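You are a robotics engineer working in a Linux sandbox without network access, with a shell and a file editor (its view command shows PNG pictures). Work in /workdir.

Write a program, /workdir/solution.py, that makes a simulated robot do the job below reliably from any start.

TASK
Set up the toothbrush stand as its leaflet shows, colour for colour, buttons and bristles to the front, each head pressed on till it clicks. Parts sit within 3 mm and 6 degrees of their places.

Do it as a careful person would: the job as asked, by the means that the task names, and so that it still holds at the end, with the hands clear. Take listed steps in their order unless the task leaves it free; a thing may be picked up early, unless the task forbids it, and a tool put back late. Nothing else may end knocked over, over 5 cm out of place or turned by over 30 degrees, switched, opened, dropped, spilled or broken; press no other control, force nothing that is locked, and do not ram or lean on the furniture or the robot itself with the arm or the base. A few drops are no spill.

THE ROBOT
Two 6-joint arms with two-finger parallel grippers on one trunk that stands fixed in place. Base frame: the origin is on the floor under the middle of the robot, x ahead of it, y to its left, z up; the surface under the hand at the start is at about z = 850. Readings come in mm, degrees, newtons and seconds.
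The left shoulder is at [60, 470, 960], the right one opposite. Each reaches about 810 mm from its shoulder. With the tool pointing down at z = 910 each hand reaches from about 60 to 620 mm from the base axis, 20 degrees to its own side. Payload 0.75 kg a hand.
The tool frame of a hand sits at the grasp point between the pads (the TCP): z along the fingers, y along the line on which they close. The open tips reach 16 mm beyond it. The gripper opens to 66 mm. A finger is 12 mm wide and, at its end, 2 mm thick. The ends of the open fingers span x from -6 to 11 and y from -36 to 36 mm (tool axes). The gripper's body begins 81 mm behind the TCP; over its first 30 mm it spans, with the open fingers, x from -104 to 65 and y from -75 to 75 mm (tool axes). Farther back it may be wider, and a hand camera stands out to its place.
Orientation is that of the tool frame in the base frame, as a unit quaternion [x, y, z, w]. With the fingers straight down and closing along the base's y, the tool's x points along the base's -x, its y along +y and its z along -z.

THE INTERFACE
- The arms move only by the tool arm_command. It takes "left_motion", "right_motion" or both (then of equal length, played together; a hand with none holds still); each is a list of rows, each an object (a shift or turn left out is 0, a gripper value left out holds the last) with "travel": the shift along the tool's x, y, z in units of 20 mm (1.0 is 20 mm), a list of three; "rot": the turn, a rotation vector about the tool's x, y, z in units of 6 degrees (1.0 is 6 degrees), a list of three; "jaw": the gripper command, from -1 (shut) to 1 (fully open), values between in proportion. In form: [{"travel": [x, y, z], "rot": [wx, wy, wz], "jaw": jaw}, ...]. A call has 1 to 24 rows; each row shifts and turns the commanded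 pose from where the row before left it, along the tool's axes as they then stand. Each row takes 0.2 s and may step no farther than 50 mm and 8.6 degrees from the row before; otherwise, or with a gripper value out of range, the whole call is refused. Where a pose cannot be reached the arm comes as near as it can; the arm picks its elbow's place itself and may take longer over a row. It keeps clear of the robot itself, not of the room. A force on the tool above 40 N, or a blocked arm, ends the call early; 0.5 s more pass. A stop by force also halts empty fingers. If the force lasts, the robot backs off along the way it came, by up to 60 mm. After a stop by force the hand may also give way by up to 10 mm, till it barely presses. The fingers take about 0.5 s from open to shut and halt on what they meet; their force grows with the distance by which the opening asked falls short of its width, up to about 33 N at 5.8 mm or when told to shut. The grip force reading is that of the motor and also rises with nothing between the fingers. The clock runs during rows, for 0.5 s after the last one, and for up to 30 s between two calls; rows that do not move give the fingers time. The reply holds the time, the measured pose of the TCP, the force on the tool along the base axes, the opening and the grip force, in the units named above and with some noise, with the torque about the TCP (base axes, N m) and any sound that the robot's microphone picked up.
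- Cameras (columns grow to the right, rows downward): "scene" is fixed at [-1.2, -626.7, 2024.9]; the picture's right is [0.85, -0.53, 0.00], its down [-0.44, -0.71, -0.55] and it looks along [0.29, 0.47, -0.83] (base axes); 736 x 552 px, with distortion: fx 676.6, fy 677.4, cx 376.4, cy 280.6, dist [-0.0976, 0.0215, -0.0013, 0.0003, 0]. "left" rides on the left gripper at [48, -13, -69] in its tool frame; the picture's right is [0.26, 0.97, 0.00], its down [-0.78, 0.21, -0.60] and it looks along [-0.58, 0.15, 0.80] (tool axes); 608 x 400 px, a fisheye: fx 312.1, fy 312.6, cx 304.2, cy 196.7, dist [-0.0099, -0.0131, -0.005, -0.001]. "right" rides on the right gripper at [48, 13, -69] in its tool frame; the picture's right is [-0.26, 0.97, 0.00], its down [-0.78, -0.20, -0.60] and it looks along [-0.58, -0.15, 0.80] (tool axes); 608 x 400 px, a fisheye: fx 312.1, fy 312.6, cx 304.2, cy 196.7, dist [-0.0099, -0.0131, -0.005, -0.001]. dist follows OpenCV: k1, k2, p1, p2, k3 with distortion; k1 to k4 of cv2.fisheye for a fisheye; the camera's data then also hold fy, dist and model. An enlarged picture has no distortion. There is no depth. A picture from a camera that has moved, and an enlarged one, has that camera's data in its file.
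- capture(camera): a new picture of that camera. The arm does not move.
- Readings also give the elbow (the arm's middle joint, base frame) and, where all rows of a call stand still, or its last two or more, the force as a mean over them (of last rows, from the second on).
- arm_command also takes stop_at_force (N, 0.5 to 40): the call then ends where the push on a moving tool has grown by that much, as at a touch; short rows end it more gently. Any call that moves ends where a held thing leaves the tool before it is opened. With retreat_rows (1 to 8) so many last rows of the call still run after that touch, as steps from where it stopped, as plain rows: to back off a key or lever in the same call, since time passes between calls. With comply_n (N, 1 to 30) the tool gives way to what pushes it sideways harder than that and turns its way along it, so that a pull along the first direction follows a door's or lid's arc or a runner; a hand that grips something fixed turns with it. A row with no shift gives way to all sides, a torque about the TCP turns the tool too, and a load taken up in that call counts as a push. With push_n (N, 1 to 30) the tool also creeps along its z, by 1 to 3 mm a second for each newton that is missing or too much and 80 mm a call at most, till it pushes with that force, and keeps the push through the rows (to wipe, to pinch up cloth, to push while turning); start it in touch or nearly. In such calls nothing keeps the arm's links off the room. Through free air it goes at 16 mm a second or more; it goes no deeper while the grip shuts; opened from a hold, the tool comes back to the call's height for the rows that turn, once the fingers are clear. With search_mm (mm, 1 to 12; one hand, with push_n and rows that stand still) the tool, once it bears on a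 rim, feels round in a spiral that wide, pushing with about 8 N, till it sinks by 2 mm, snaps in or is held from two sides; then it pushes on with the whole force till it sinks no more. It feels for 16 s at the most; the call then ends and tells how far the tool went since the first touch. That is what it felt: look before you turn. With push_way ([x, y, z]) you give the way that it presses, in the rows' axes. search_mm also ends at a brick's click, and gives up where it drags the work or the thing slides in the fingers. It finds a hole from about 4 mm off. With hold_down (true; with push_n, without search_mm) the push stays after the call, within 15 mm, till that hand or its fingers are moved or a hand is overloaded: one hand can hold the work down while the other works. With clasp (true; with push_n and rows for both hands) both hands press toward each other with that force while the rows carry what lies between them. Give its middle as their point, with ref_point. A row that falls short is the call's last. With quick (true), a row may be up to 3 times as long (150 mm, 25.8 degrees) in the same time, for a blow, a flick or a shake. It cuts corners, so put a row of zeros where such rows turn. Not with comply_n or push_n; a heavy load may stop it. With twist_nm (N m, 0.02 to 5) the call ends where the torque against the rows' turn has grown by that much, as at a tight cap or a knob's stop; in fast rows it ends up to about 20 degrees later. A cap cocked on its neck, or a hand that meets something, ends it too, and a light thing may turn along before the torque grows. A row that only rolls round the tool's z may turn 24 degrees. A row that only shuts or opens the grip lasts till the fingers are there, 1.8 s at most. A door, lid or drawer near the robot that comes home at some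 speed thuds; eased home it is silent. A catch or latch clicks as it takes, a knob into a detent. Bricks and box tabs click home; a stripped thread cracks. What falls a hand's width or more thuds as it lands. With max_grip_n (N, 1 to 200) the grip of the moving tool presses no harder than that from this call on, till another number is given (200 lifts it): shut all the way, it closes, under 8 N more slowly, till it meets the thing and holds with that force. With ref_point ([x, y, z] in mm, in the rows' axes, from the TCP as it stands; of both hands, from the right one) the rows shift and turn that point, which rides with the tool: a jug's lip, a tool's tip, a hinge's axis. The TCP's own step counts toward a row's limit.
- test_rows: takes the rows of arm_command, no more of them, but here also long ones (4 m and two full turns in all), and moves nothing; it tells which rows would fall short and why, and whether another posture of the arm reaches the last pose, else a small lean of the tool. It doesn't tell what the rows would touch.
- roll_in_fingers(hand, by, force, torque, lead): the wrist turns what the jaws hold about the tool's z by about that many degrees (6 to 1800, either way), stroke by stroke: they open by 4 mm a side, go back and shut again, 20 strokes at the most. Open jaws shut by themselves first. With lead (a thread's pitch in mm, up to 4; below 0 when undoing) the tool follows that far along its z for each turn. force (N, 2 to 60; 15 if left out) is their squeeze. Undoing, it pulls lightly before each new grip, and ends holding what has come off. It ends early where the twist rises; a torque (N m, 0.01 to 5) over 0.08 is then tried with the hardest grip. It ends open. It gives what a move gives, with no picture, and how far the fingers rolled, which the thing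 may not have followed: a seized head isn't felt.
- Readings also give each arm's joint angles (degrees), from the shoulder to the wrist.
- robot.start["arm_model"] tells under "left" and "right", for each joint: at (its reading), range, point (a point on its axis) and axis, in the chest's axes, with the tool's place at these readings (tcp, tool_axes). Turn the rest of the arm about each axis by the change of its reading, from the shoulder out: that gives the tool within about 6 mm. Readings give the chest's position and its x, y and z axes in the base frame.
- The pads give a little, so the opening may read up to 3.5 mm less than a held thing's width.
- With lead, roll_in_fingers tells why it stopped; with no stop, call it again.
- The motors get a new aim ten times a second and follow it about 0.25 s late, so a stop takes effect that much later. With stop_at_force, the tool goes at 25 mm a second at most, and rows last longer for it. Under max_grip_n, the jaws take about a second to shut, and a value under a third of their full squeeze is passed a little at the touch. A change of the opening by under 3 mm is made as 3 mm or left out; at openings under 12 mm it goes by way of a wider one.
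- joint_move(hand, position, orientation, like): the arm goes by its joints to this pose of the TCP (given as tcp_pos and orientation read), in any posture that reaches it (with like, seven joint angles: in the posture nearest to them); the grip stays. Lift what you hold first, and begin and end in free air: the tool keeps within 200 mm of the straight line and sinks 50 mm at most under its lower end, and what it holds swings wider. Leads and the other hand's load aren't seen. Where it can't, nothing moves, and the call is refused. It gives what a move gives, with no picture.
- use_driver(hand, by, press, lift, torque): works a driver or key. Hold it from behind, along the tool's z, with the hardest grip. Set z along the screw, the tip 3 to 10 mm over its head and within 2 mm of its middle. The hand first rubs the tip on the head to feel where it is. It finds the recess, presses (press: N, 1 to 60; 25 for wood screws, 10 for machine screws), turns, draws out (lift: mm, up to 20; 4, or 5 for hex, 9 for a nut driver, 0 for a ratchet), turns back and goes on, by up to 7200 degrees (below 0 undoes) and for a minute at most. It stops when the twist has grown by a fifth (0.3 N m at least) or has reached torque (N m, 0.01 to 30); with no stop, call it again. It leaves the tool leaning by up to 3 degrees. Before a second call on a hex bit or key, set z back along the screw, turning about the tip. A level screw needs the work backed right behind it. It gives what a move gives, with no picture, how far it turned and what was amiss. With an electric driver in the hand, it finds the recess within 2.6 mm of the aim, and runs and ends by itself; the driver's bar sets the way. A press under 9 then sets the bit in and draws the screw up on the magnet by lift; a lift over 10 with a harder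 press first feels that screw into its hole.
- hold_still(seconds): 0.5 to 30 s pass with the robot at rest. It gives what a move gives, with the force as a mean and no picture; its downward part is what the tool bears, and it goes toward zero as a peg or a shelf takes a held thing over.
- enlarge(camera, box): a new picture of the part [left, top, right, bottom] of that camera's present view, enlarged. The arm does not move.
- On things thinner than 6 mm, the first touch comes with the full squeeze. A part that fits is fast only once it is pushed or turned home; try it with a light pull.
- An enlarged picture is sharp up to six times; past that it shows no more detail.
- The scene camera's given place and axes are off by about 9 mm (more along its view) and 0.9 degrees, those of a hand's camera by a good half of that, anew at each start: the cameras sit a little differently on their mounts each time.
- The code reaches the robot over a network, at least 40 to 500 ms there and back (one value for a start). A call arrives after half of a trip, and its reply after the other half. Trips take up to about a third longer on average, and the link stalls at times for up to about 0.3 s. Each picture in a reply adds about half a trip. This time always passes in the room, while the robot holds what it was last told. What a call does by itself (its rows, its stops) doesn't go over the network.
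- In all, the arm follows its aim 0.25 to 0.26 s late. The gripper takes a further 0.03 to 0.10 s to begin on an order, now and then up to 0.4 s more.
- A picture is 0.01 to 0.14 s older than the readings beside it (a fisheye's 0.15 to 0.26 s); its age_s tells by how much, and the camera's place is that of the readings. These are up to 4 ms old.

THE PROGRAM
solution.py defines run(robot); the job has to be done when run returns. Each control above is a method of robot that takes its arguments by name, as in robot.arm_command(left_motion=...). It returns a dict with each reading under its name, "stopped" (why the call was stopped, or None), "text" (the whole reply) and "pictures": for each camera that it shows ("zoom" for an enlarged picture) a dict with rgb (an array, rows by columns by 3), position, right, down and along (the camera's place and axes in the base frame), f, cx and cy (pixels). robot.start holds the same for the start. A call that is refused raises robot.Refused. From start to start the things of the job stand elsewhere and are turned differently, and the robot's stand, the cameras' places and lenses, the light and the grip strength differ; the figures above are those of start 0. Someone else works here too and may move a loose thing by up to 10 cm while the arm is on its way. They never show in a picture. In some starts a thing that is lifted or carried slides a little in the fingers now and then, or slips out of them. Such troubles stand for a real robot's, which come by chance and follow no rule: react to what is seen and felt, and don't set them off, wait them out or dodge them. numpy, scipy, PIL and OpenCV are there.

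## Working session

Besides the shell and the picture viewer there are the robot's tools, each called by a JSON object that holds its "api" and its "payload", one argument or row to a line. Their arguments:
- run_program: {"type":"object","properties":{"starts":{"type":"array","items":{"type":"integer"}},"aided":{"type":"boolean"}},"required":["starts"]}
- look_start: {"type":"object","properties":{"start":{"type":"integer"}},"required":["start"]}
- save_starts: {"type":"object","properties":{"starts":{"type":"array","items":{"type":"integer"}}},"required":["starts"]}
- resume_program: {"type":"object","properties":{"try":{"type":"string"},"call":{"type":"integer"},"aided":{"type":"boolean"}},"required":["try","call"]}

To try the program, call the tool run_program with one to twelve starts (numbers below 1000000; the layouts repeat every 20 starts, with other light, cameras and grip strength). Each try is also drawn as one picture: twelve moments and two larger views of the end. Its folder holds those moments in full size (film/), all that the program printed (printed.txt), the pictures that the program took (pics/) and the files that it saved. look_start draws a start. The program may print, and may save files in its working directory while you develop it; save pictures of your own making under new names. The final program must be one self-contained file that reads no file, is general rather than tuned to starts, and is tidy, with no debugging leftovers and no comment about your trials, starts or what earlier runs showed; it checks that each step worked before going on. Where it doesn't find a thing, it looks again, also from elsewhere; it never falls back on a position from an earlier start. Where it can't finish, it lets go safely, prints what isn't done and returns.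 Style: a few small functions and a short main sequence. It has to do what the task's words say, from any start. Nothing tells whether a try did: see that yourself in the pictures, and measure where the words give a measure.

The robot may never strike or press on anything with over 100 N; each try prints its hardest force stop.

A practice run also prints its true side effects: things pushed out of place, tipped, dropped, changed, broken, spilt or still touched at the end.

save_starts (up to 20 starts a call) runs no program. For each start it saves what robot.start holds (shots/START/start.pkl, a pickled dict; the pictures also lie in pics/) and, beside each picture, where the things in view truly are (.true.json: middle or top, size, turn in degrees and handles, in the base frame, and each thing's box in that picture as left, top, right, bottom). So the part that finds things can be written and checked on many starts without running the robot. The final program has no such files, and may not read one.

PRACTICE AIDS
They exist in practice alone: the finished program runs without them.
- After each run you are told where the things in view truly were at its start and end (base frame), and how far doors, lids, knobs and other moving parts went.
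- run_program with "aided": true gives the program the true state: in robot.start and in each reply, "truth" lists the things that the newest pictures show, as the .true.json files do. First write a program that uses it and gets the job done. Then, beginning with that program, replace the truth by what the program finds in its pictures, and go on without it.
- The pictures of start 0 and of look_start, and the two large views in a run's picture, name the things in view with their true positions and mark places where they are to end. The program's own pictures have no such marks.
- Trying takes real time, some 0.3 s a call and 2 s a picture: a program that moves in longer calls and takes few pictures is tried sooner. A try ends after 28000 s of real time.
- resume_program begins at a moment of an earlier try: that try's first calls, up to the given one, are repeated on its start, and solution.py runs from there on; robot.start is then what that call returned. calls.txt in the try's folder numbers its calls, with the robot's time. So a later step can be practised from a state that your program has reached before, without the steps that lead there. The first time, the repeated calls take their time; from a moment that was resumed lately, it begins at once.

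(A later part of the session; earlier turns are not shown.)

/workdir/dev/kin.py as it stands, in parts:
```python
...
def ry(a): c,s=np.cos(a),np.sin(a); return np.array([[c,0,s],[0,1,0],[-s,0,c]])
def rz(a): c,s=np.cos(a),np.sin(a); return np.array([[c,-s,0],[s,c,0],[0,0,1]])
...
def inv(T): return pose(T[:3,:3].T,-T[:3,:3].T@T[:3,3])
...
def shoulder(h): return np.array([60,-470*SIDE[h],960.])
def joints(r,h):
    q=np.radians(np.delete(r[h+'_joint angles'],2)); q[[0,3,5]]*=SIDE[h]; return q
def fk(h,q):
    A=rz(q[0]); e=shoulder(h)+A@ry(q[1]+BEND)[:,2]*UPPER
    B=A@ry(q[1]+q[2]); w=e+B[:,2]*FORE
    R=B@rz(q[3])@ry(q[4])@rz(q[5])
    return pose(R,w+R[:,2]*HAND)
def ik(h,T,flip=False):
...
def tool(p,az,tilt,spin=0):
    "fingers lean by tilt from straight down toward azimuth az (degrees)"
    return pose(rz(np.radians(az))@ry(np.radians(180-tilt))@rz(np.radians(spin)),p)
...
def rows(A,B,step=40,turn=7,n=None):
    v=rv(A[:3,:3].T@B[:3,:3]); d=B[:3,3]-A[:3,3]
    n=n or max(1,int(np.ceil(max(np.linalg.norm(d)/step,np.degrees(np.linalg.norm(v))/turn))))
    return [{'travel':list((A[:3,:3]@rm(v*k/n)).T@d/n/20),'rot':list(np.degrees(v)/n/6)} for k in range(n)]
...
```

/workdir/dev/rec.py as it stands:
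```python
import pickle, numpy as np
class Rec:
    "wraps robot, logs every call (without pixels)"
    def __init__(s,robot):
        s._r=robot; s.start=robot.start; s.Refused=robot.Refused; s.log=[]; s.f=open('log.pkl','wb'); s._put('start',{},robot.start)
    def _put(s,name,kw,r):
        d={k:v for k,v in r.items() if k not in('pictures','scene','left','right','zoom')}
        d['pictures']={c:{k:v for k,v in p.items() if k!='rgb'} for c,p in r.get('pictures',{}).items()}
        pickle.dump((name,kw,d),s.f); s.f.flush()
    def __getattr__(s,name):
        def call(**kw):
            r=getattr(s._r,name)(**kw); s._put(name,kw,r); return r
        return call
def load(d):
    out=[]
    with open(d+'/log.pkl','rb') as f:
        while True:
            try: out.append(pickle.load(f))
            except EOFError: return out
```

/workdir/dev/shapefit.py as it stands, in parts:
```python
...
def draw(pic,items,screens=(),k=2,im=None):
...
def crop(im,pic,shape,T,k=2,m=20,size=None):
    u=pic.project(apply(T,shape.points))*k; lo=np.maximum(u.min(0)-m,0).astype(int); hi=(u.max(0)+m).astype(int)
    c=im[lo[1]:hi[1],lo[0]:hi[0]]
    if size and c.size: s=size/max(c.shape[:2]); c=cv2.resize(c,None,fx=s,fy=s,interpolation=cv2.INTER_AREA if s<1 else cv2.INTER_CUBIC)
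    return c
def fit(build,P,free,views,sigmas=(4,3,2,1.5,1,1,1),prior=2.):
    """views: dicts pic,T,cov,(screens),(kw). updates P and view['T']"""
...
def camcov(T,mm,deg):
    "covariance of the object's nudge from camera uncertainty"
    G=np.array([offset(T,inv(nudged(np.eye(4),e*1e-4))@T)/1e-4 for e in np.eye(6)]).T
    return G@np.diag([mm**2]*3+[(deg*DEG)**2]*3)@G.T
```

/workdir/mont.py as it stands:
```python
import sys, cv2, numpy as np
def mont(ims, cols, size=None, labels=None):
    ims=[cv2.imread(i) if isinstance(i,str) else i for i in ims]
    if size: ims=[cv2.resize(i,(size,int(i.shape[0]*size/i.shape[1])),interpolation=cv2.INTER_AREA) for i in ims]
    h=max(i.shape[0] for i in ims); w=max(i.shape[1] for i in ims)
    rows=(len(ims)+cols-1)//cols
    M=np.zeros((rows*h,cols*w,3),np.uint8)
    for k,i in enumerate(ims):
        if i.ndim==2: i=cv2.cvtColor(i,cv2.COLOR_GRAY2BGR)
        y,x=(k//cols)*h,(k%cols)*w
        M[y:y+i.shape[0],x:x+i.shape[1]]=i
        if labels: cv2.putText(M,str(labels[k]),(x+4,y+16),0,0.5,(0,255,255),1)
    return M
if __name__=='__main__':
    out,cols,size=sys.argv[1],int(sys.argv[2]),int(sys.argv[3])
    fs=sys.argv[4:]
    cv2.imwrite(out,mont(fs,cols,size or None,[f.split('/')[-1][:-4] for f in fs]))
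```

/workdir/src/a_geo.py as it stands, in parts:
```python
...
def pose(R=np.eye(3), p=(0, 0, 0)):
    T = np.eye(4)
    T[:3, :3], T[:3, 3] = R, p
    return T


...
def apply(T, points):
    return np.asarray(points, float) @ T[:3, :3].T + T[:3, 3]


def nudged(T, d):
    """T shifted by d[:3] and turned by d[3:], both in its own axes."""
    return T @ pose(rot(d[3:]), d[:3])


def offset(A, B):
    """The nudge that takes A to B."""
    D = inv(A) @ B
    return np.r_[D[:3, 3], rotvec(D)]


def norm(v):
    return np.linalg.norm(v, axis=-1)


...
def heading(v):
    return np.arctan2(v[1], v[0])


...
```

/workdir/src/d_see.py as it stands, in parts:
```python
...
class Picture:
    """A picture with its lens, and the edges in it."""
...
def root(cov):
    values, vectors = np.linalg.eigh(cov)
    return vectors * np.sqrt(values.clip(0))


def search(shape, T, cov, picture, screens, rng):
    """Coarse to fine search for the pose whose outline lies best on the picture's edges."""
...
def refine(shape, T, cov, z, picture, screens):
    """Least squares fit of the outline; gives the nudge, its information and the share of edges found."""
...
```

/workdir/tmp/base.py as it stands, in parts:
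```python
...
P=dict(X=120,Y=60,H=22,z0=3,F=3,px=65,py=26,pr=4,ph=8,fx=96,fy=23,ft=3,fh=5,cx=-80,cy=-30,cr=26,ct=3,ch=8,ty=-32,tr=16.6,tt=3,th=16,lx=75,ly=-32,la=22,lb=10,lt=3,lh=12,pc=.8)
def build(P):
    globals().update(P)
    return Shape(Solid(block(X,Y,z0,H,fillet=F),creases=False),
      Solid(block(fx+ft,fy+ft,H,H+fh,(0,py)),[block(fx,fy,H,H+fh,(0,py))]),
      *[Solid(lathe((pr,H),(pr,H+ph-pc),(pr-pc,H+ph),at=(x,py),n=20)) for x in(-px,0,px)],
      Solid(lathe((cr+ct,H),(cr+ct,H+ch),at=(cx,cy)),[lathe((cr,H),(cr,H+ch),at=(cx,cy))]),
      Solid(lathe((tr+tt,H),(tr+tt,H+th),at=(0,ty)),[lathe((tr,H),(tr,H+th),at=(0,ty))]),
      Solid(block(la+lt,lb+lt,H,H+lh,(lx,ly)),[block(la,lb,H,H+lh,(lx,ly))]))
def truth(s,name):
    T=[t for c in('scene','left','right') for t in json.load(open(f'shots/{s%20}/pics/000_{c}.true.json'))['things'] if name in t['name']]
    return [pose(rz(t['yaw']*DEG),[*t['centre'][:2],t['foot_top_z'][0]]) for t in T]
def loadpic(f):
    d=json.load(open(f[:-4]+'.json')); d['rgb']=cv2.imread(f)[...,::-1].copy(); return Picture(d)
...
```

View /workdir/tmp/m1.png

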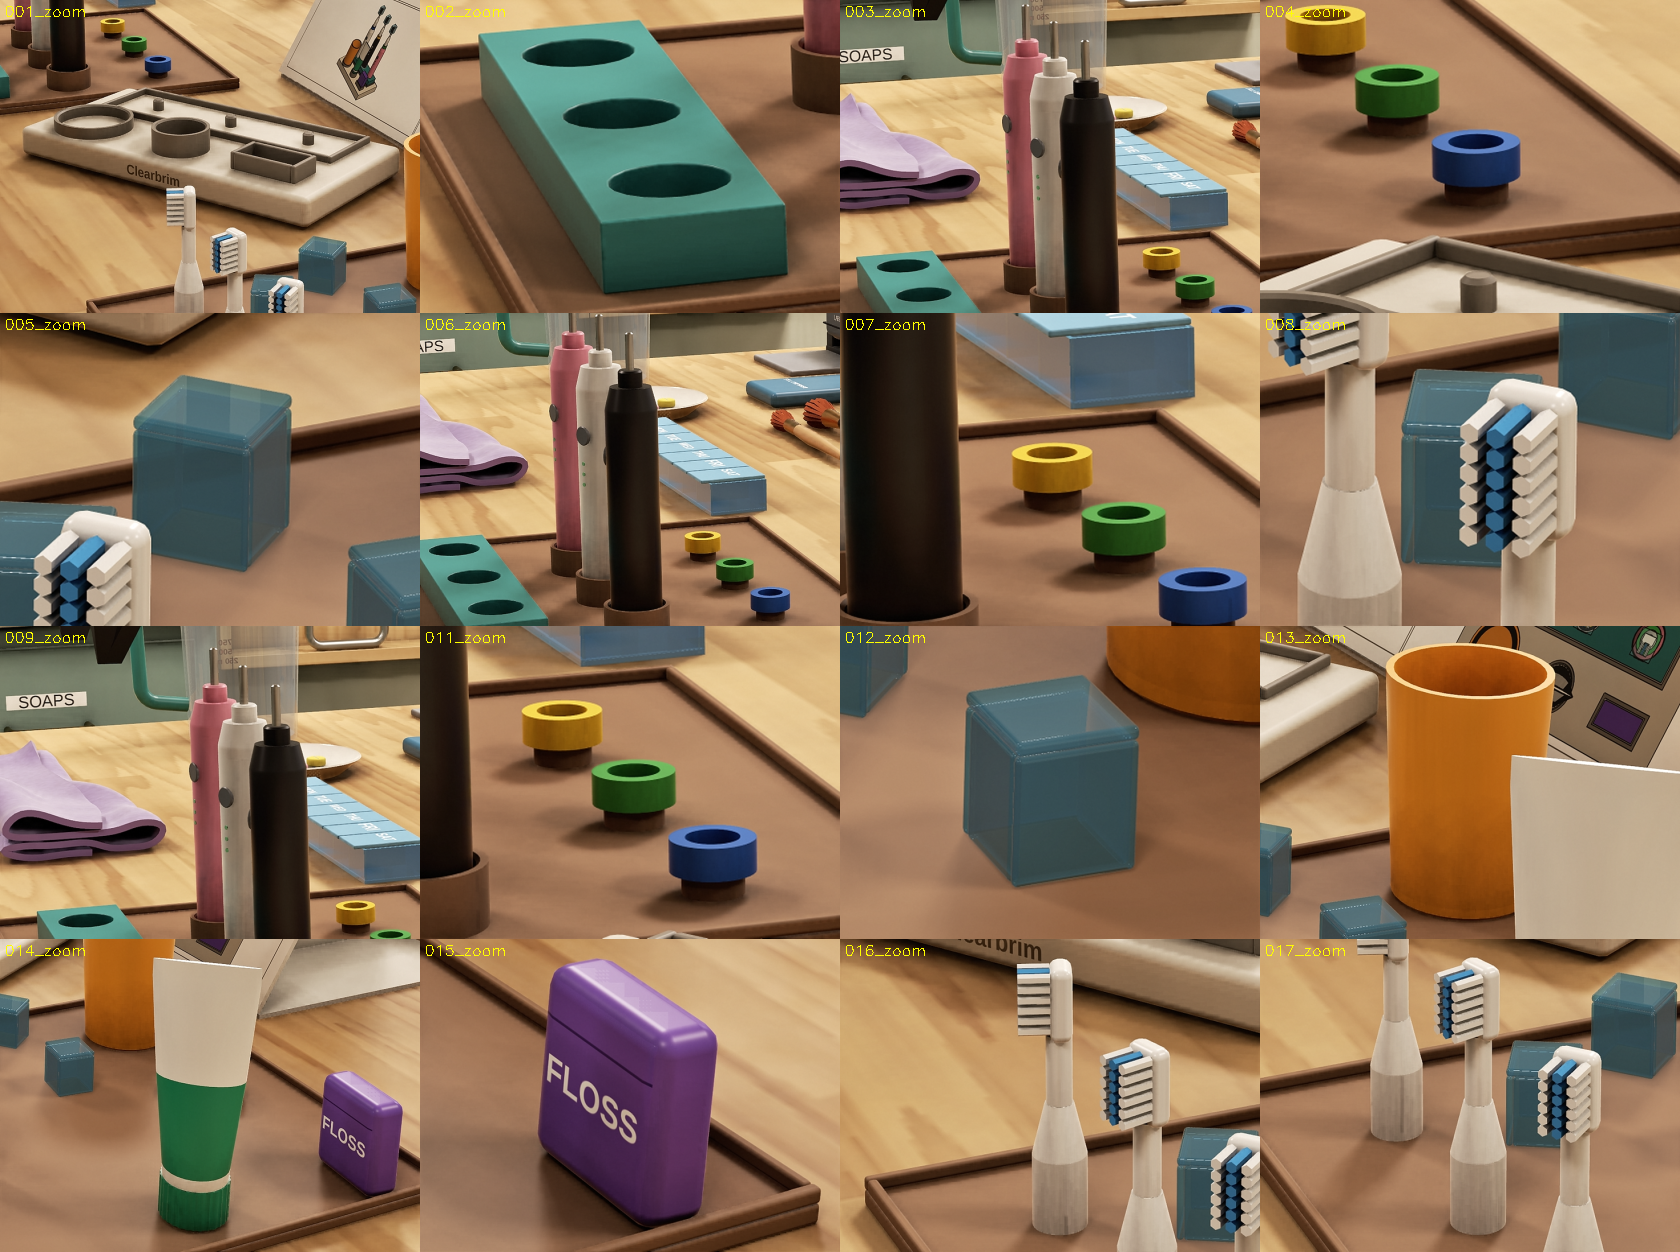

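```bash
cd /workdir; cat > tmp/b2.py <<'E'
import sys; sys.path[:0]=['/workdir/tmp']
from base import *
P.update(cx=-78,cr=25.7,F=4,z0=2,py=26.5,ty=-31.5,ly=-31.5)
V=[]; S=build(P); rng=np.random.default_rng(0)
L=[(s,Picture(p)) for s in (10,19,4) for a,q,r,p in pickle.load(open(f'runs/009_start{s}/D.pkl','rb')) if a=='scene' and s!=4 or a=='right_jawzoom' and r['right_gripper_width']>40]
L+=[(15,loadpic('runs/006_start15/pics/001_zoom.png')),(10,loadpic('runs/004_start10/pics/001_zoom.png'))]
for s,pic in L:
    T=inv(pic.place)@truth(s,'base')[0]; cov=camcov(T,8,.7 if norm(T[:3,3])>600 else 2.5)
    z=search(S,T,cov,pic,(),rng); z,_,f,o=refine(S,T,cov,z,pic,()); print(s,z,f)
    V.append(dict(pic=pic,T0=T,T=nudged(T,root(cov)@z),cov=cov))
fit(build,P,[k for k in P if k not in('X','Y','pc','H')],V,sigmas=(4,3,2,2,1.5,1,1,1,1))
S=build(P); print([round(v['found'],2) for v in V])
cv2.imwrite('tmp/m1.png',mont([crop(draw(v['pic'],[(S,v['T'])]),v['pic'],S,v['T'],size=900)[:500] for v in V[:4]+V[5:]],2))
E
python3 tmp/b2.py
```

```text
10 [ 0.32 -0.06  1.27  1.14  0.3   0.42] 0.8247799
10 [ 0.14 -0.77  0.24 -1.18  1.27  0.74] 0.74108225
19 [-0.36  0.38 -1.1   1.41  0.68  0.96] 0.85687286
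19 [-0.38 -0.82  0.12  0.41 -0.74 -0.1 ] 0.75003767
4 [-0.46  0.17  1.53 -0.2   0.19 -0.69] 0.66889834
15 [-1.2  -0.01  0.61 -0.45 -0.23 -1.06] 0.91211957
10 [ 0.01 -0.12  1.37  1.15  0.29  0.44] 0.90165603
z0=1.74(0.05) F=4.29(0.07) px=64.94(0.04) py=27.88(0.03) pr=3.93(0.03) ph=7.24(0.08) fx=96.05(0.03) fy=23.09(0.01) ft=2.74(0.02) fh=4.29(0.02) cx=-77.96(0.03) cy=-28.85(0.03) cr=24.98(0.02) ct=3.00(0.03) ch=7.69(0.04) ty=-29.93(0.03) tr=16.60(0.03) tt=3.18(0.03) th=15.47(0.04) lx=74.90(0.03) ly=-29.92(0.03) la=22.08(0.03) lb=10.14(0.02) lt=2.64(0.03) lh=11.41(0.04)
[np.float32(0.96), np.float32(0.91), np.float32(0.98), np.float32(0.79), np.float32(0.79), np.float32(0.94), np.float32(0.95)]
```

View /workdir/tmp/m1.png

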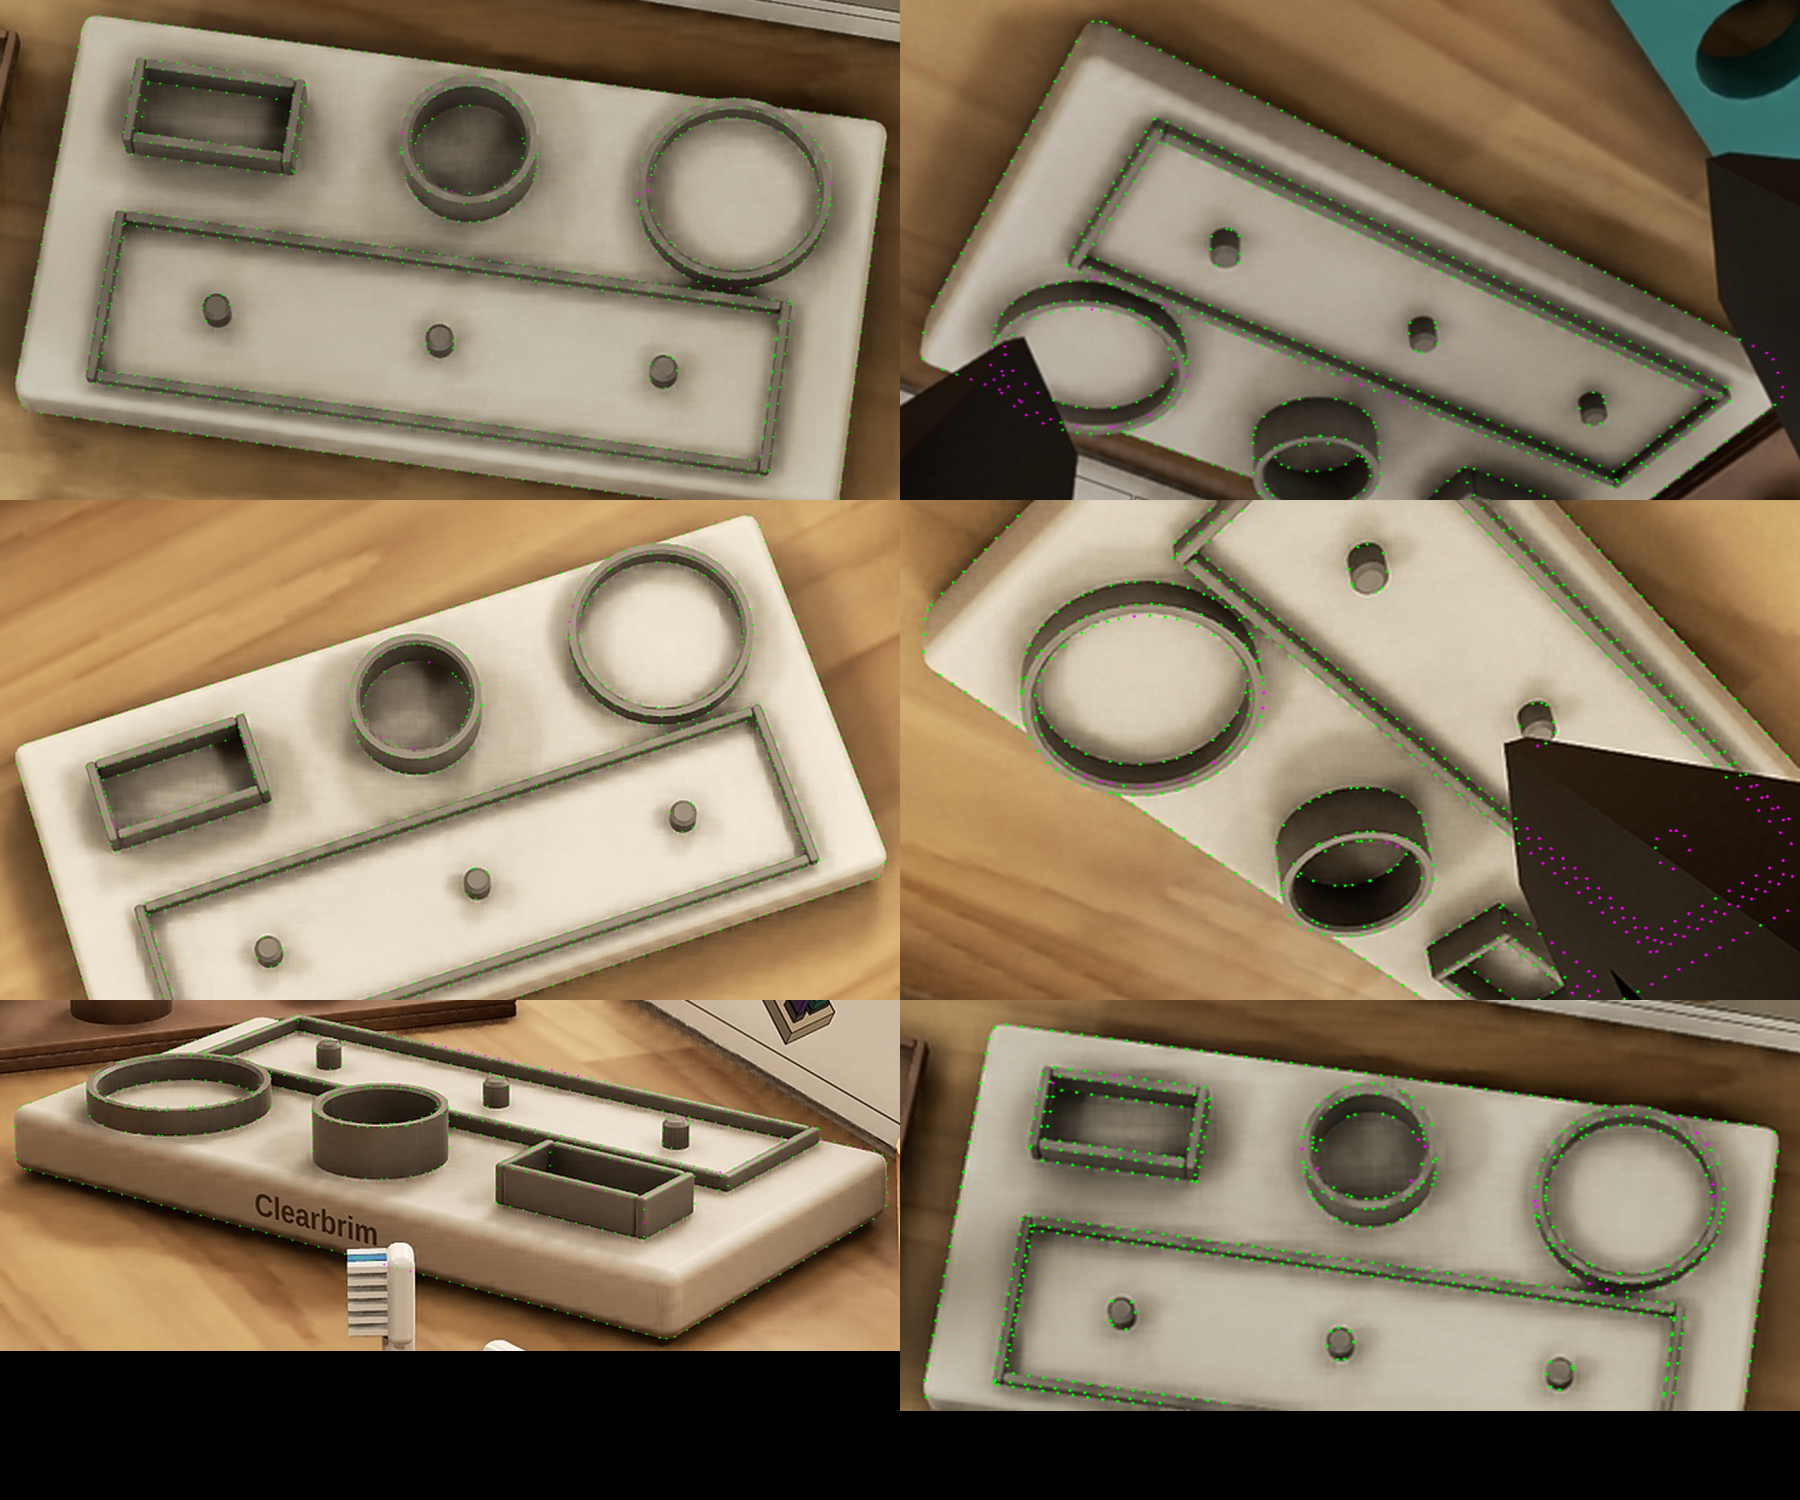

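```bash
cd /workdir
cat > tmp/b3.py <<'E'
import sys; sys.path[:0]=['/workdir/tmp']
from base import *
import kin
P.update(z0=1.8,F=4.3,px=65,py=27.9,pr=3.95,ph=7.3,fx=96.05,fy=23.1,ft=2.75,fh=4.3,cx=-78,cy=-28.9,cr=25,ct=3,ch=7.7,ty=-30,tr=16.6,tt=3.2,th=15.5,lx=75,ly=-30,la=22.1,lb=10.1,lt=2.65,lh=11.4)
S=build(P); rng=np.random.default_rng(0); out={}; ims=[]
for s in (10,19,4):
    B=truth(s,'base')[0]
    for a,q,r,p in pickle.load(open(f'runs/009_start{s}/D.pkl','rb')):
        if a not in('left','right'): continue
        pic=Picture(p); T=inv(pic.place)@B; cov=camcov(T,9,2.5)
        best=None
        for k in range(2):
            z=search(S,T,cov,pic,(),rng); res=refine(S,T,cov,z,pic,())
            if res and (best is None or res[2]>best[2]): best=res
        z,I,f,o=best; T1=nudged(T,root(cov)@z); C=B@inv(T1)
        Li=np.linalg.inv(root(cov))
        out.setdefault((s,a),[]).append(dict(q=q,r=r,Tb=T1,I=Li.T@I@Li,f=f,place=pic.place,B=B))
        if s==19: ims.append(cv2.resize(draw(pic,[(S,T1)]),None,fx=.35,fy=.35,interpolation=cv2.INTER_AREA))
for k,v in out.items():
    print(k,np.array([d['f'] for d in v]))
    E=np.array([offset(d['place'],d['B']@inv(d['Tb'])) for d in v if d['f']>.55]); E[:,3:]/=DEG
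    print('  mean',E.mean(0),'sd',E.std(0))
pickle.dump(out,open('tmp/views.pkl','wb'))
cv2.imwrite('tmp/m1.png',mont(ims[::3],4))
E
time python3 tmp/b3.py
```

```text
(10, 'left') [0.23 0.82 0.77 0.77 0.81 0.61 0.4  0.42 0.81 0.7  0.8  0.79 0.87 0.84 0.76 0.45 0.35 0.86 0.82 0.84 0.79 0.74 0.72 0.86]
  mean [-1.33 -0.07 -3.67 -0.43  1.43 -1.5 ] sd [1.94 2.88 1.24 0.42 0.35 0.29]
(10, 'right') [0.82 0.7  0.87 0.77 0.83 0.63 0.83 0.83 0.44 0.8  0.84 0.85 0.81 0.85 0.64 0.85 0.67 0.8  0.8  0.34 0.47 0.82 0.73 0.87]
  mean [-5.73  1.41  8.97 -0.38 -1.2  -0.1 ] sd [2.9  2.54 2.9  1.82 2.01 1.03]
(19, 'left') [0.91 0.81 0.73 0.73 0.75 0.83 0.82 0.8  0.87 0.81 0.81 0.85 0.87 0.88 0.79 0.84 0.83 0.8  0.8  0.75 0.79 0.89 0.72 0.8 ]
  mean [ 8.7  -3.11  2.76  1.01 -3.44  2.06] sd [3.78 5.48 2.71 1.89 1.62 0.97]
(19, 'right') [0.75 0.86 0.86 0.88 0.85 0.79 0.52 0.53 0.79 0.75 0.73 0.89 0.84 0.78 0.64 0.73 0.81 0.88 0.52 0.86 0.9  0.86 0.67 0.7 ]
  mean [ 0.22  1.64 -1.38 -0.71 -0.91 -0.47] sd [3.45 4.3  2.24 1.19 1.28 0.73]
(4, 'left') [0.52 0.85 0.88 0.8  0.37 0.65 0.88 0.72 0.85 0.85 0.85 0.79 0.76 0.81 0.82 0.82 0.87 0.79 0.87 0.88 0.84 0.77 0.46 0.72]
  mean [ 2.15  5.96 -3.86 -0.22 -0.09  0.11] sd [3.58 2.39 1.38 0.27 0.48 0.15]
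(4, 'right') [0.74 0.64 0.78 0.7  0.74 0.84 0.78 0.77 0.7  0.74 0.85 0.74 0.8  0.75 0.72 0.73 0.74 0.49 0.63 0.74 0.74 0.59 0.81 0.73]
  mean [-0.84  3.11  1.3  -0.26  1.68 -3.22] sd [5.24 4.86 2.76 1.2  0.9  0.69]
real	0m21.333s
user	0m41.595s
sys	0m0.280s
```

View /workdir/tmp/m1.png

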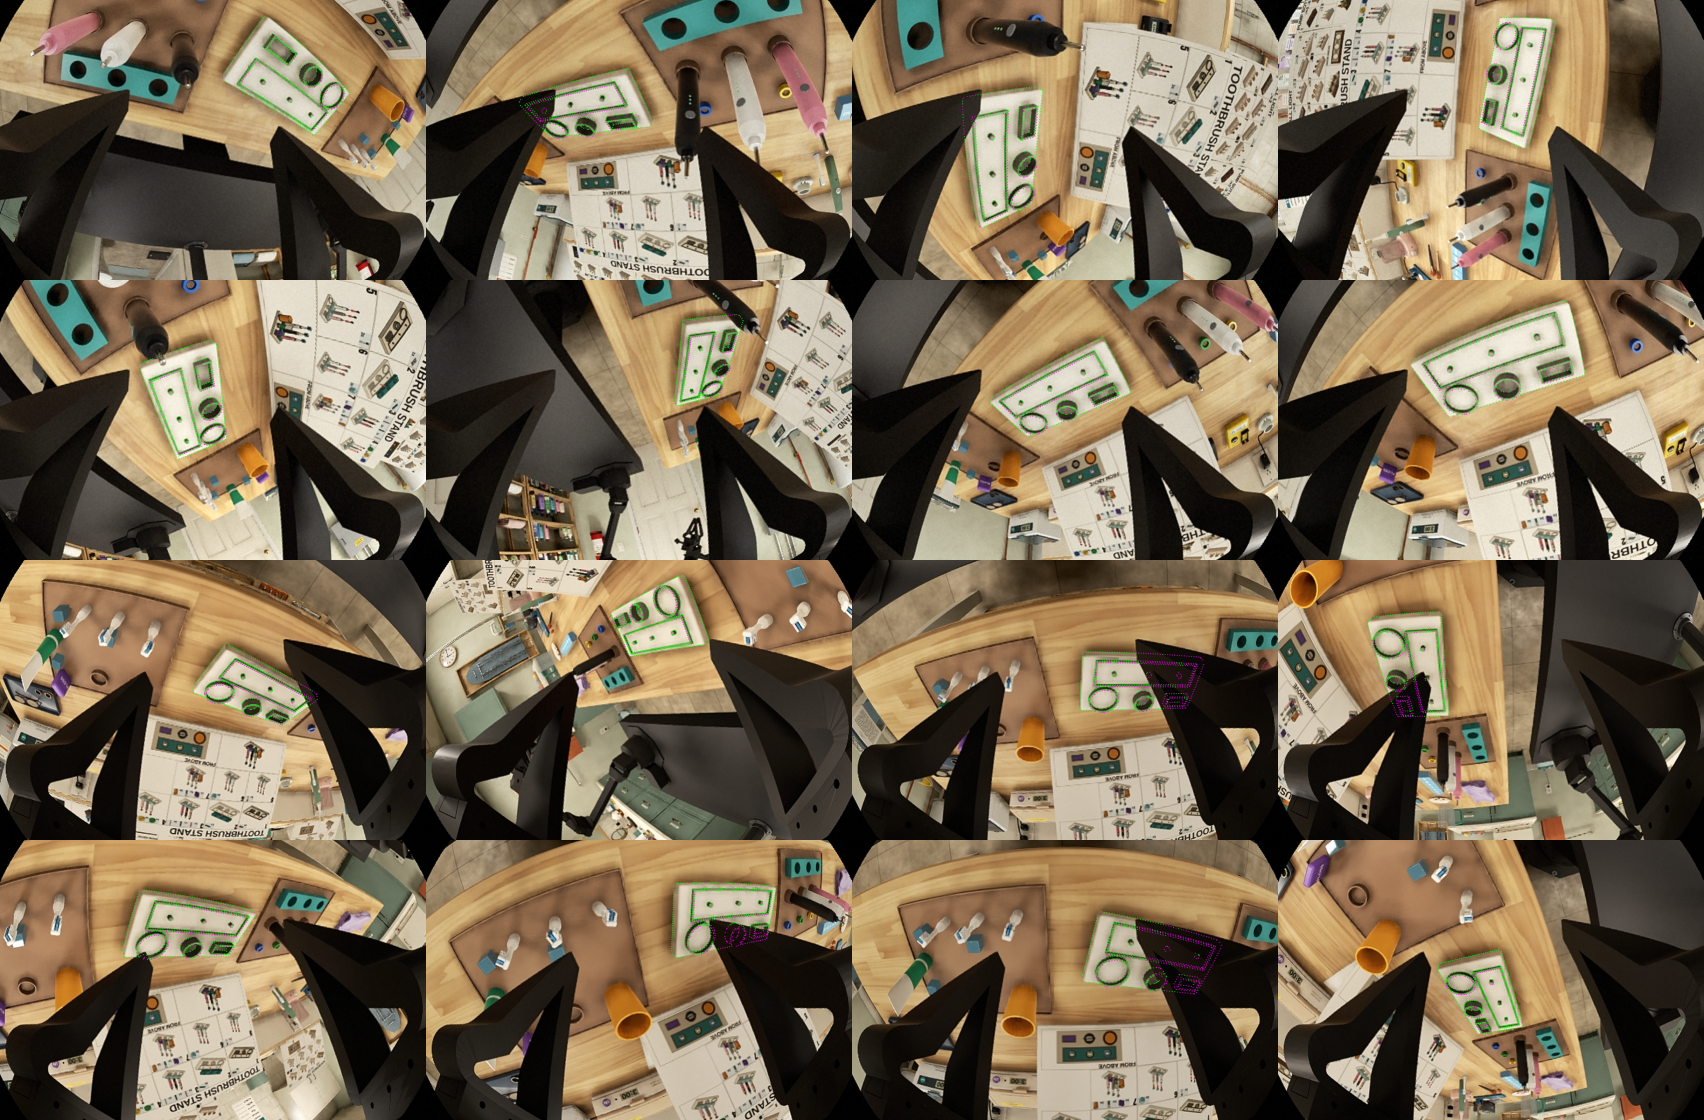

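```bash
cd /workdir; cat > tmp/k1.py <<'E'
import sys,pickle; sys.path[:0]=['/workdir/dev','/workdir/src']
from shapefit import *
import kin
from scipy.optimize import least_squares
V=pickle.load(open('tmp/views.pkl','rb'))
def frames(h,q):
    A=kin.rz(q[0]); s=kin.shoulder(h); e=s+A@kin.ry(q[1]+kin.BEND)[:,2]*kin.UPPER
    B=A@kin.ry(q[1]+q[2]); w=e+B[:,2]*kin.FORE; C=B@kin.rz(q[3]); D=C@kin.ry(q[4]); R=D@kin.rz(q[5])
    return np.array([s,s,e,w,w,w]),np.array([[0,0,1],A[:,1],A[:,1],B[:,2],C[:,1],D[:,2]]),R
def torq(h,q):
    p,a,R=frames(h,q); g=np.array([0,0,-1.])
    pts=[(p[1]+p[2])/2,(p[2]+p[3])/2,p[3]+R@[0,0,80]]; m=[.8,.7,.9]; first=[1,2,5]
    return np.array([sum(mm*9.81e-3*a[j]@np.cross(x-p[j],g) for x,mm,f in zip(pts,m,first) if j<=f) for j in range(6)])
for (s,h),v in V.items():
    M=[]
    for d in v:
        q=kin.joints(d['r'],h); M.append(inv(kin.fk(h,q))@d['place'])
    M0=nudged(M[0],np.mean([offset(M[0],m) for m in M],0))
    for d in v:
        q=kin.joints(d['r'],h); d['qr']=kin.ik(h,d['place']@inv(M0),q[4]<0); d['tau']=torq(h,q); d['M']=M0
    print(s,h,M0[:3,3],(np.array([d['qr']-kin.joints(d['r'],h) for d in v])/DEG).std(0))
def run(extra,show=False):
  for (s,h),v in V.items():
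    v=[d for d in v if d['f']>.5]
    def res(x,raw=False):
        o=[];E=[]
        for d in v:
            q=d['qr']+x[:6]*DEG
            if 'flex' in extra: q=q+x[15:21]*DEG*d['tau']
            if 'lash' in extra: q=q+x[21:27]*DEG*np.tanh(d['tau']/.03)
            if 'scale' in extra: q=q+x[27:33]*DEG*d['qr']
            C=nudged(kin.fk(h,q)@d['M'],x[6:12]*[1,1,1,DEG,DEG,DEG]); B=nudged(d['B'],np.r_[x[12:14],0,0,0,x[14]*DEG])
            e=offset(d['Tb'],inv(C)@B); E.append(e/[1,1,1,DEG,DEG,DEG])
            W=np.linalg.inv(np.linalg.inv(d['I']+np.eye(6)*1e-6)+np.diag([.3**2]*3+[(.1*DEG)**2]*3))
            o.append(np.linalg.cholesky(W).T@e)
        if raw: return np.array(E)
        return np.r_[np.hstack(o),x/np.r_[[3]*6,[5]*3,[.7]*3,.5,.5,.4,[2]*6,[1]*6,[1]*6]]
    f=least_squares(res,np.zeros(33),loss='soft_l1'); x=f.x; E=res(x,True)
    print(s,h,'cost %.0f'%f.cost,'dq',x[:6],'mount',x[6:12],'B',x[12:15],'\n     ',*[f'{n} {x[a:a+6]}' for n,a in(('flex',15),('lash',21),('scale',27)) if n in extra],'sd',E.std(0))
if __name__=='__main__':
    for e in ((),('flex','lash')): print(e); run(e)
E
time python3 tmp/k1.py
```

```text
10 left [ 47.96 -12.39 -69.64] [0.04 0.05 0.07 0.05 0.07 0.06]
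10 right [ 48.02  12.78 -69.09] [0.07 0.06 0.11 0.07 0.1  0.1 ]
19 left [ 47.96 -13.05 -69.7 ] [0.07 0.06 0.09 0.09 0.08 0.1 ]
19 right [ 47.82  12.33 -68.89] [0.05 0.07 0.12 0.07 0.1  0.11]
4 left [ 47.7  -13.06 -69.48] [0.05 0.06 0.09 0.06 0.06 0.07]
4 right [ 47.61  12.36 -68.55] [0.05 0.05 0.1  0.06 0.07 0.08]
()
10 left cost 31 dq [-0.35  0.21 -0.16  0.71 -0.01 -2.07] mount [ 1.09 -0.64 -5.07 -0.54  0.16 -0.02] B [ 0.46  0.31 -0.46] 
      sd [0.44 0.53 0.53 0.34 0.2  0.15]
10 right cost 43 dq [ 1.35  0.26 -0.1  -3.73  1.12  2.74] mount [-4.63  1.5   5.48 -0.35  0.2   0.4 ] B [-1.32  4.86 -0.17] 
      sd [0.62 0.68 0.78 0.24 0.2  0.16]
19 left cost 54 dq [ 1.22 -0.13 -0.04 -2.7   1.25  5.23] mount [ 5.75 -4.78  4.1   0.34 -0.26 -0.09] B [0.17 0.25 0.05] 
      sd [0.25 0.36 0.36 0.42 0.26 0.2 ]
19 right cost 15 dq [ 1.24  0.28 -0.23 -2.45 -0.84  1.5 ] mount [-1.28  1.27 -3.48 -0.33  0.09  0.19] B [ 0.22 -0.14  0.21] 
      sd [0.26 0.42 0.5  0.15 0.19 0.07]
4 left cost 42 dq [ 0.03  0.1  -0.26  0.08  0.39  0.7 ] mount [ 3.87  5.06 -3.46 -0.42 -0.09 -0.08] B [-0.76 -0.19 -0.4 ] 
      sd [0.63 0.38 0.56 0.56 0.14 0.1 ]
4 right cost 54 dq [ 0.89  0.    0.33 -1.33 -1.98 -2.48] mount [ 1.9   0.76 -0.85  0.33  0.15 -0.06] B [ 0.28 -0.93  0.02] 
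      sd [0.53 0.72 1.12 0.7  0.18 0.16]
('flex', 'lash')
10 left cost 27 dq [-0.33  0.13  0.5   0.7  -0.21 -2.01] mount [ 1.17 -1.   -4.41 -0.52  0.16 -0.02] B [ 0.27  0.17 -0.49] 
      flex [-0.   -0.   -0.18  0.31  0.48  0.  ] lash [-0.    0.01  0.05 -0.04  0.09  0.  ] sd [0.39 0.52 0.49 0.37 0.21 0.15]
10 right cost 38 dq [ 1.24  0.41 -0.68 -3.69  1.56  2.74] mount [-4.42  1.36  6.35 -0.35  0.19  0.4 ] B [-1.    3.42 -0.3 ] 
      flex [-0.   -0.02  0.12  0.14 -0.05  0.  ] lash [ 0.    0.04 -0.07 -0.   -0.38  0.  ] sd [0.64 0.72 0.76 0.23 0.18 0.16]
19 left cost 48 dq [ 1.24 -0.1  -0.46 -2.71  1.4   5.22] mount [ 5.62 -5.35  4.57  0.31 -0.26 -0.09] B [0.19 0.28 0.08] 
      flex [-0.   -0.01  0.1   0.32 -0.03  0.  ] lash [ 0.   -0.01 -0.05 -0.01 -0.03  0.  ] sd [0.25 0.38 0.3  0.43 0.25 0.21]
19 right cost 14 dq [ 1.23  0.29  0.29 -2.45 -0.91  1.5 ] mount [-1.27  1.26 -3.46 -0.32  0.09  0.19] B [ 0.23 -0.14  0.2 ] 
      flex [-0.   -0.01 -0.14  0.03  0.23 -0.  ] lash [-0.    0.03  0.03 -0.01  0.02  0.  ] sd [0.26 0.4  0.51 0.15 0.18 0.07]
4 left cost 36 dq [ 0.06 -0.4   0.36  0.05  0.27  0.71] mount [ 3.59  4.54 -1.96 -0.33 -0.06 -0.06] B [-0.21 -0.11 -0.37] 
      flex [-0.    0.03 -0.1   0.51  0.57  0.  ] lash [-0.   -0.04  0.04 -0.03 -0.01  0.  ] sd [0.6  0.44 0.69 0.5  0.13 0.09]
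4 right cost 47 dq [ 0.96 -0.04  0.1  -1.37 -2.14 -2.49] mount [ 1.57  0.96 -1.63  0.31  0.15 -0.05] B [ 0.07 -0.16  0.12] 
      flex [-0.    0.01  0.08 -0.12 -0.53 -0.  ] lash [ 0.   -0.    0.01  0.    0.25  0.  ] sd [0.46 0.81 1.12 0.69 0.19 0.14]
real	0m28.523s
user	0m28.073s
sys	0m0.068s
```

```bash
cd /workdir
cat > solution.py <<'E'
import sys; sys.path[:0]=['/workdir/dev']
import numpy as np, kin
from rec import Rec
def run(robot):
    robot=Rec(robot); h='left'
    b=[t for t in robot.start['truth'] if 'base' in t['name']][0]
    B=kin.pose(kin.rz(np.radians(b['yaw'])),[*b['centre'][:2],850])
    p=kin.apply(B,[0,-30,22]); az=np.degrees(np.arctan2(p[1]-470,p[0]-60))
    def go(T,jaw=1,**kw):
        nonlocal C
        R=kin.rows(C,T,step=15); R[0]['jaw']=jaw
        r=robot.arm_command(left_motion=R,**kw); C=T
        print(np.round(r['left_tcp_pos']),r['left_force'],r['left_gripper_width'],r['stopped']); return r
    C=kin.tool(p+[0,0,200],az,35)
    robot.joint_move(hand=h,position=list(C[:3,3]),orientation=list(kin.Rot.from_matrix(C[:3,:3]).as_quat()))
    go(kin.tool(p+[0,0,80],az,35)); robot.enlarge(camera='left',box=[104,0,504,400])
    go(kin.tool(p+[0,0,32],az,35)); robot.capture(camera='left')
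    go(kin.tool(p+[0,0,32],az,35),-1); robot.capture(camera='left')
    go(kin.tool(p+[-30,0,32],az,35),-1)
    go(kin.tool(p+[-70,0,32],az+15,35),-1)
    go(kin.tool(p+[-70,0,32],az+45,35),-1); robot.capture(camera='left')
    go(C,1); go(kin.tool(p+[-70,0,200],az+45,35))
E
python3 - <<'E'
import sys; sys.path[:0]=['/workdir/tmp','/workdir/dev']
from base import *
for s in range(20):
    B=truth(s,'base')
    if not B: print(s,None); continue
    B=B[0]; p=apply(B,[[-65,28,0],[0,28,0],[65,28,0]])
    print(s,B[:2,3],round(heading(B[:,0])/DEG),'L',norm(p[:,:2]-[60,470]).round(),'R',norm(p[:,:2]-[60,-470]).round())
E
```

```text
0 [383.  60.] 175 L [588. 543. 502.] R [628. 596. 569.]
1 [393.  -8.] 17 L [539. 556. 580.] R [538. 587. 638.]
2 [453.  38.] -6 L [517. 566. 617.] R [636. 666. 701.]
3 [438. -42.] 163 L [705. 653. 604.] R [577. 546. 521.]
4 [444.  -1.] 111 L [662. 600. 537.] R [551. 582. 618.]
5 [387.  44.] 59 L [539. 511. 490.] R [544. 609. 674.]
6 [446.  58.] -180 L [630. 585. 545.] R [673. 632. 594.]
7 [496. -10.] -143 L [685. 676. 674.] R [694. 630. 565.]
8 [456.  -4.] 15 L [567. 592. 624.] R [577. 628. 681.]
9 [451.  47.] 171 L [645. 594. 546.] R [658. 624. 595.]
10 [523.  18.] 92 L [678. 628. 581.] R [608. 653. 701.]
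11 [466.  63.] -93 L [556. 596. 640.] R [740. 686. 635.]
12 [390.  86.] 10 L [451. 482. 520.] R [629. 668. 711.]
13 [429. -38.] -27 L [557. 616. 675.] R [584. 595. 613.]
14 [437.  -2.] 12 L [552. 579. 612.] R [572. 619. 669.]
15 [422. -93.] -59 L [606. 671. 736.] R [569. 550. 537.]
16 [384.  -4.] 16 L [530. 548. 572.] R [539. 586. 636.]
17 [425. -14.] 109 L [661. 598. 536.] R [527. 561. 599.]
18 [377.  19.] 162 L [620. 569. 520.] R [577. 556. 542.]
19 [443.  54.] 81 L [588. 544. 504.] R [578. 637. 696.]
```

```bash
cd /workdir; head -5 solution.py; ls runs | tail -4
```

```text
import sys; sys.path[:0]=['/workdir/dev']
import numpy as np, kin
from rec import Rec
def run(robot):
    robot=Rec(robot); h='left'
008_start31
009_start10
009_start19
009_start4
```

{"api": "run_program", "payload": {
  "starts": [4],
  "aided": true
}}

```text
start 4: the program ran to its end; ended at 20 s after 13 calls; force stops 0; side effects: none; picture: runs/010_start4/film.png
truly, at the start (base frame, mm): toothbrush stand base middle [444.0, -1.0, 869.0], turned 111.0 degrees; brush holder bar middle [360.0, 281.0, 864.0], turned -89.0 degrees; white toothbrush handle middle [434.0, 273.0, 937.0], turned -64.0 degrees; blue ring middle [512.0, 206.0, 865.0], turned -89.0 degrees; bristle cover middle [397.0, -409.0, 867.0], turned -27.0 degrees; black toothbrush handle middle [436.0, 205.0, 937.0], turned -119.0 degrees; yellow ring middle [509.0, 342.0, 865.0], turned -89.0 degrees; bristle cover middle [545.0, -213.0, 867.0], turned -149.0 degrees; pink toothbrush handle middle [433.0, 341.0, 937.0], turned -79.0 degrees; green ring middle [510.0, 274.0, 865.0], turned -89.0 degrees; bristle cover middle [457.0, -405.0, 867.0], turned -172.0 degrees; rinse cup middle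 [453.0, -223.0, 895.0], turned -54.0 degrees; mint toothpaste tube middle [568.0, -333.0, 917.0], turned -144.0 degrees; purple floss box middle [496.0, -360.0, 879.0], turned 26.0 degrees; sonic brush head middle [373.0, -231.0, 893.0], turned -107.0 degrees; sonic brush head middle [376.0, -292.0, 893.0], turned -72.0 degrees
truly, at the end (base frame, mm): toothbrush stand base middle [426.0, 6.0, 869.0], turned 116.0 degrees; brush holder bar middle [360.0, 281.0, 864.0], turned -89.0 degrees; white toothbrush handle middle [434.0, 273.0, 937.0], turned -64.0 degrees; blue ring middle [512.0, 206.0, 865.0], turned -89.0 degrees; bristle cover middle [397.0, -409.0, 867.0], turned -27.0 degrees; black toothbrush handle middle [436.0, 205.0, 937.0], turned -119.0 degrees; bristle cover middle [545.0, -213.0, 867.0], turned -149.0 degrees; pink toothbrush handle middle [433.0, 341.0, 937.0], turned -79.0 degrees; green ring middle [510.0, 274.0, 865.0], turned -89.0 degrees; bristle cover middle [457.0, -405.0, 867.0], turned -172.0 degrees; rinse cup middle [453.0, -223.0, 895.0], turned -54.0 degrees; mint toothpaste tube middle [568.0, -333.0, 917.0], turned -144.0 degrees; purple floss box middle [496.0, -360.0, 879.0], turned 26.0 degrees; sonic brush head middle [373.0, -231.0, 893.0], turned -107.0 degrees; sonic brush head middle [376.0, -292.0, 893.0], turned -72.0 degrees; sonic brush head middle [380.0, -352.0, 893.0], turned -47.0 degrees
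[470.  11. 945.] [1.6, -1.0, 2.2] 66.1 None
[471.  11. 898.] [0.2, -0.7, 2.6] 66.1 None
[471.  11. 896.] [-0.3, 0.5, 5.7] 38.8 None
[460.  20. 894.] [10.1, -7.2, 2.0] 38.8 None
[418.  23. 891.] [-0.9, 0.3, 0.1] 0.0 stopped in row 3 (left hand): the held thing left the tool; the commanded pose is now the measured one
[419.  25. 894.] [-2.8, 5.8, 0.6] 0.0 None
[420.  22. 897.] [2.5, -5.0, 0.6] 65.5 None
[420.  22. 976.] [0.8, 0.1, -2.9] 66.1 None
```

```bash
cd /workdir; sed -i 's/,32\]/,18]/g' solution.py; sed -i 's/go(C,1); go/go(C,1); go/' solution.py; grep -c ',18]' solution.py
```

```text
5
```

{"api": "run_program", "payload": {
  "starts": [4],
  "aided": true
}}

```text
start 4: the program ran to its end; ended at 21 s after 13 calls; force stops 0; side effects: none; picture: runs/011_start4/film.png
truly, at the start (base frame, mm): toothbrush stand base middle [444.0, -1.0, 869.0], turned 111.0 degrees; brush holder bar middle [360.0, 281.0, 864.0], turned -89.0 degrees; white toothbrush handle middle [434.0, 273.0, 937.0], turned -64.0 degrees; blue ring middle [512.0, 206.0, 865.0], turned -89.0 degrees; bristle cover middle [397.0, -409.0, 867.0], turned -27.0 degrees; black toothbrush handle middle [436.0, 205.0, 937.0], turned -119.0 degrees; yellow ring middle [509.0, 342.0, 865.0], turned -89.0 degrees; bristle cover middle [545.0, -213.0, 867.0], turned -149.0 degrees; pink toothbrush handle middle [433.0, 341.0, 937.0], turned -79.0 degrees; green ring middle [510.0, 274.0, 865.0], turned -89.0 degrees; bristle cover middle [457.0, -405.0, 867.0], turned -172.0 degrees; rinse cup middle [453.0, -223.0, 895.0], turned -54.0 degrees; mint toothpaste tube middle [568.0, -333.0, 917.0], turned -144.0 degrees; purple floss box middle [496.0, -360.0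, 879.0], turned 26.0 degrees; sonic brush head middle [373.0, -231.0, 893.0], turned -107.0 degrees; sonic brush head middle [376.0, -292.0, 893.0], turned -72.0 degrees
truly, at the end (base frame, mm): toothbrush stand base middle [422.0, 5.0, 869.0], turned 115.0 degrees; brush holder bar middle [360.0, 281.0, 864.0], turned -89.0 degrees; white toothbrush handle middle [434.0, 273.0, 937.0], turned -64.0 degrees; blue ring middle [512.0, 206.0, 865.0], turned -89.0 degrees; bristle cover middle [397.0, -409.0, 867.0], turned -27.0 degrees; black toothbrush handle middle [436.0, 205.0, 937.0], turned -119.0 degrees; bristle cover middle [545.0, -213.0, 867.0], turned -149.0 degrees; pink toothbrush handle middle [433.0, 341.0, 937.0], turned -79.0 degrees; green ring middle [510.0, 274.0, 865.0], turned -89.0 degrees; bristle cover middle [457.0, -405.0, 867.0], turned -172.0 degrees; rinse cup middle [453.0, -223.0, 895.0], turned -54.0 degrees; mint toothpaste tube middle [568.0, -333.0, 917.0], turned -144.0 degrees; purple floss box middle [496.0, -360.0, 879.0], turned 26.0 degrees; sonic brush head middle [373.0, -231.0, 893.0], turned -107.0 degrees; sonic brush head middle [376.0, -292.0, 893.0], turned -72.0 degrees; sonic brush head middle [380.0, -352.0, 893.0], turned -47.0 degrees
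[470.  11. 945.] [1.5, -1.1, 2.2] 66.1 None
[473.   8. 895.] [-3.8, 4.2, 11.9] 65.8 None
[473.   9. 890.] [1.1, 0.3, 8.8] 38.8 None
[463.  17. 891.] [12.0, -7.2, 5.2] 39.2 None
[436.  28. 890.] [12.7, -1.9, 6.9] 37.8 None
[417.  20. 890.] [2.2, -3.8, 1.9] 0.0 stopped in row 4 (left hand): the held thing left the tool; the commanded pose is now the measured one
[429.  27. 895.] [1.4, 1.9, 3.0] 65.8 None
[ 418.   23. 1058.] [-0.1, 0.7, -3.3] 66.1 None
```

```bash
cd /workdir; ls runs/011_start4/pics; python3 mont.py tmp/m1.png 2 700 runs/011_start4/pics/00[1-4]*.png
```

```text
000_left.json
000_left.png
000_right.json
000_right.png
000_scene.json
000_scene.png
003_zoom.json
003_zoom.png
006_left.json
006_left.png
008_left.json
008_left.png
013_left.json
013_left.png
```

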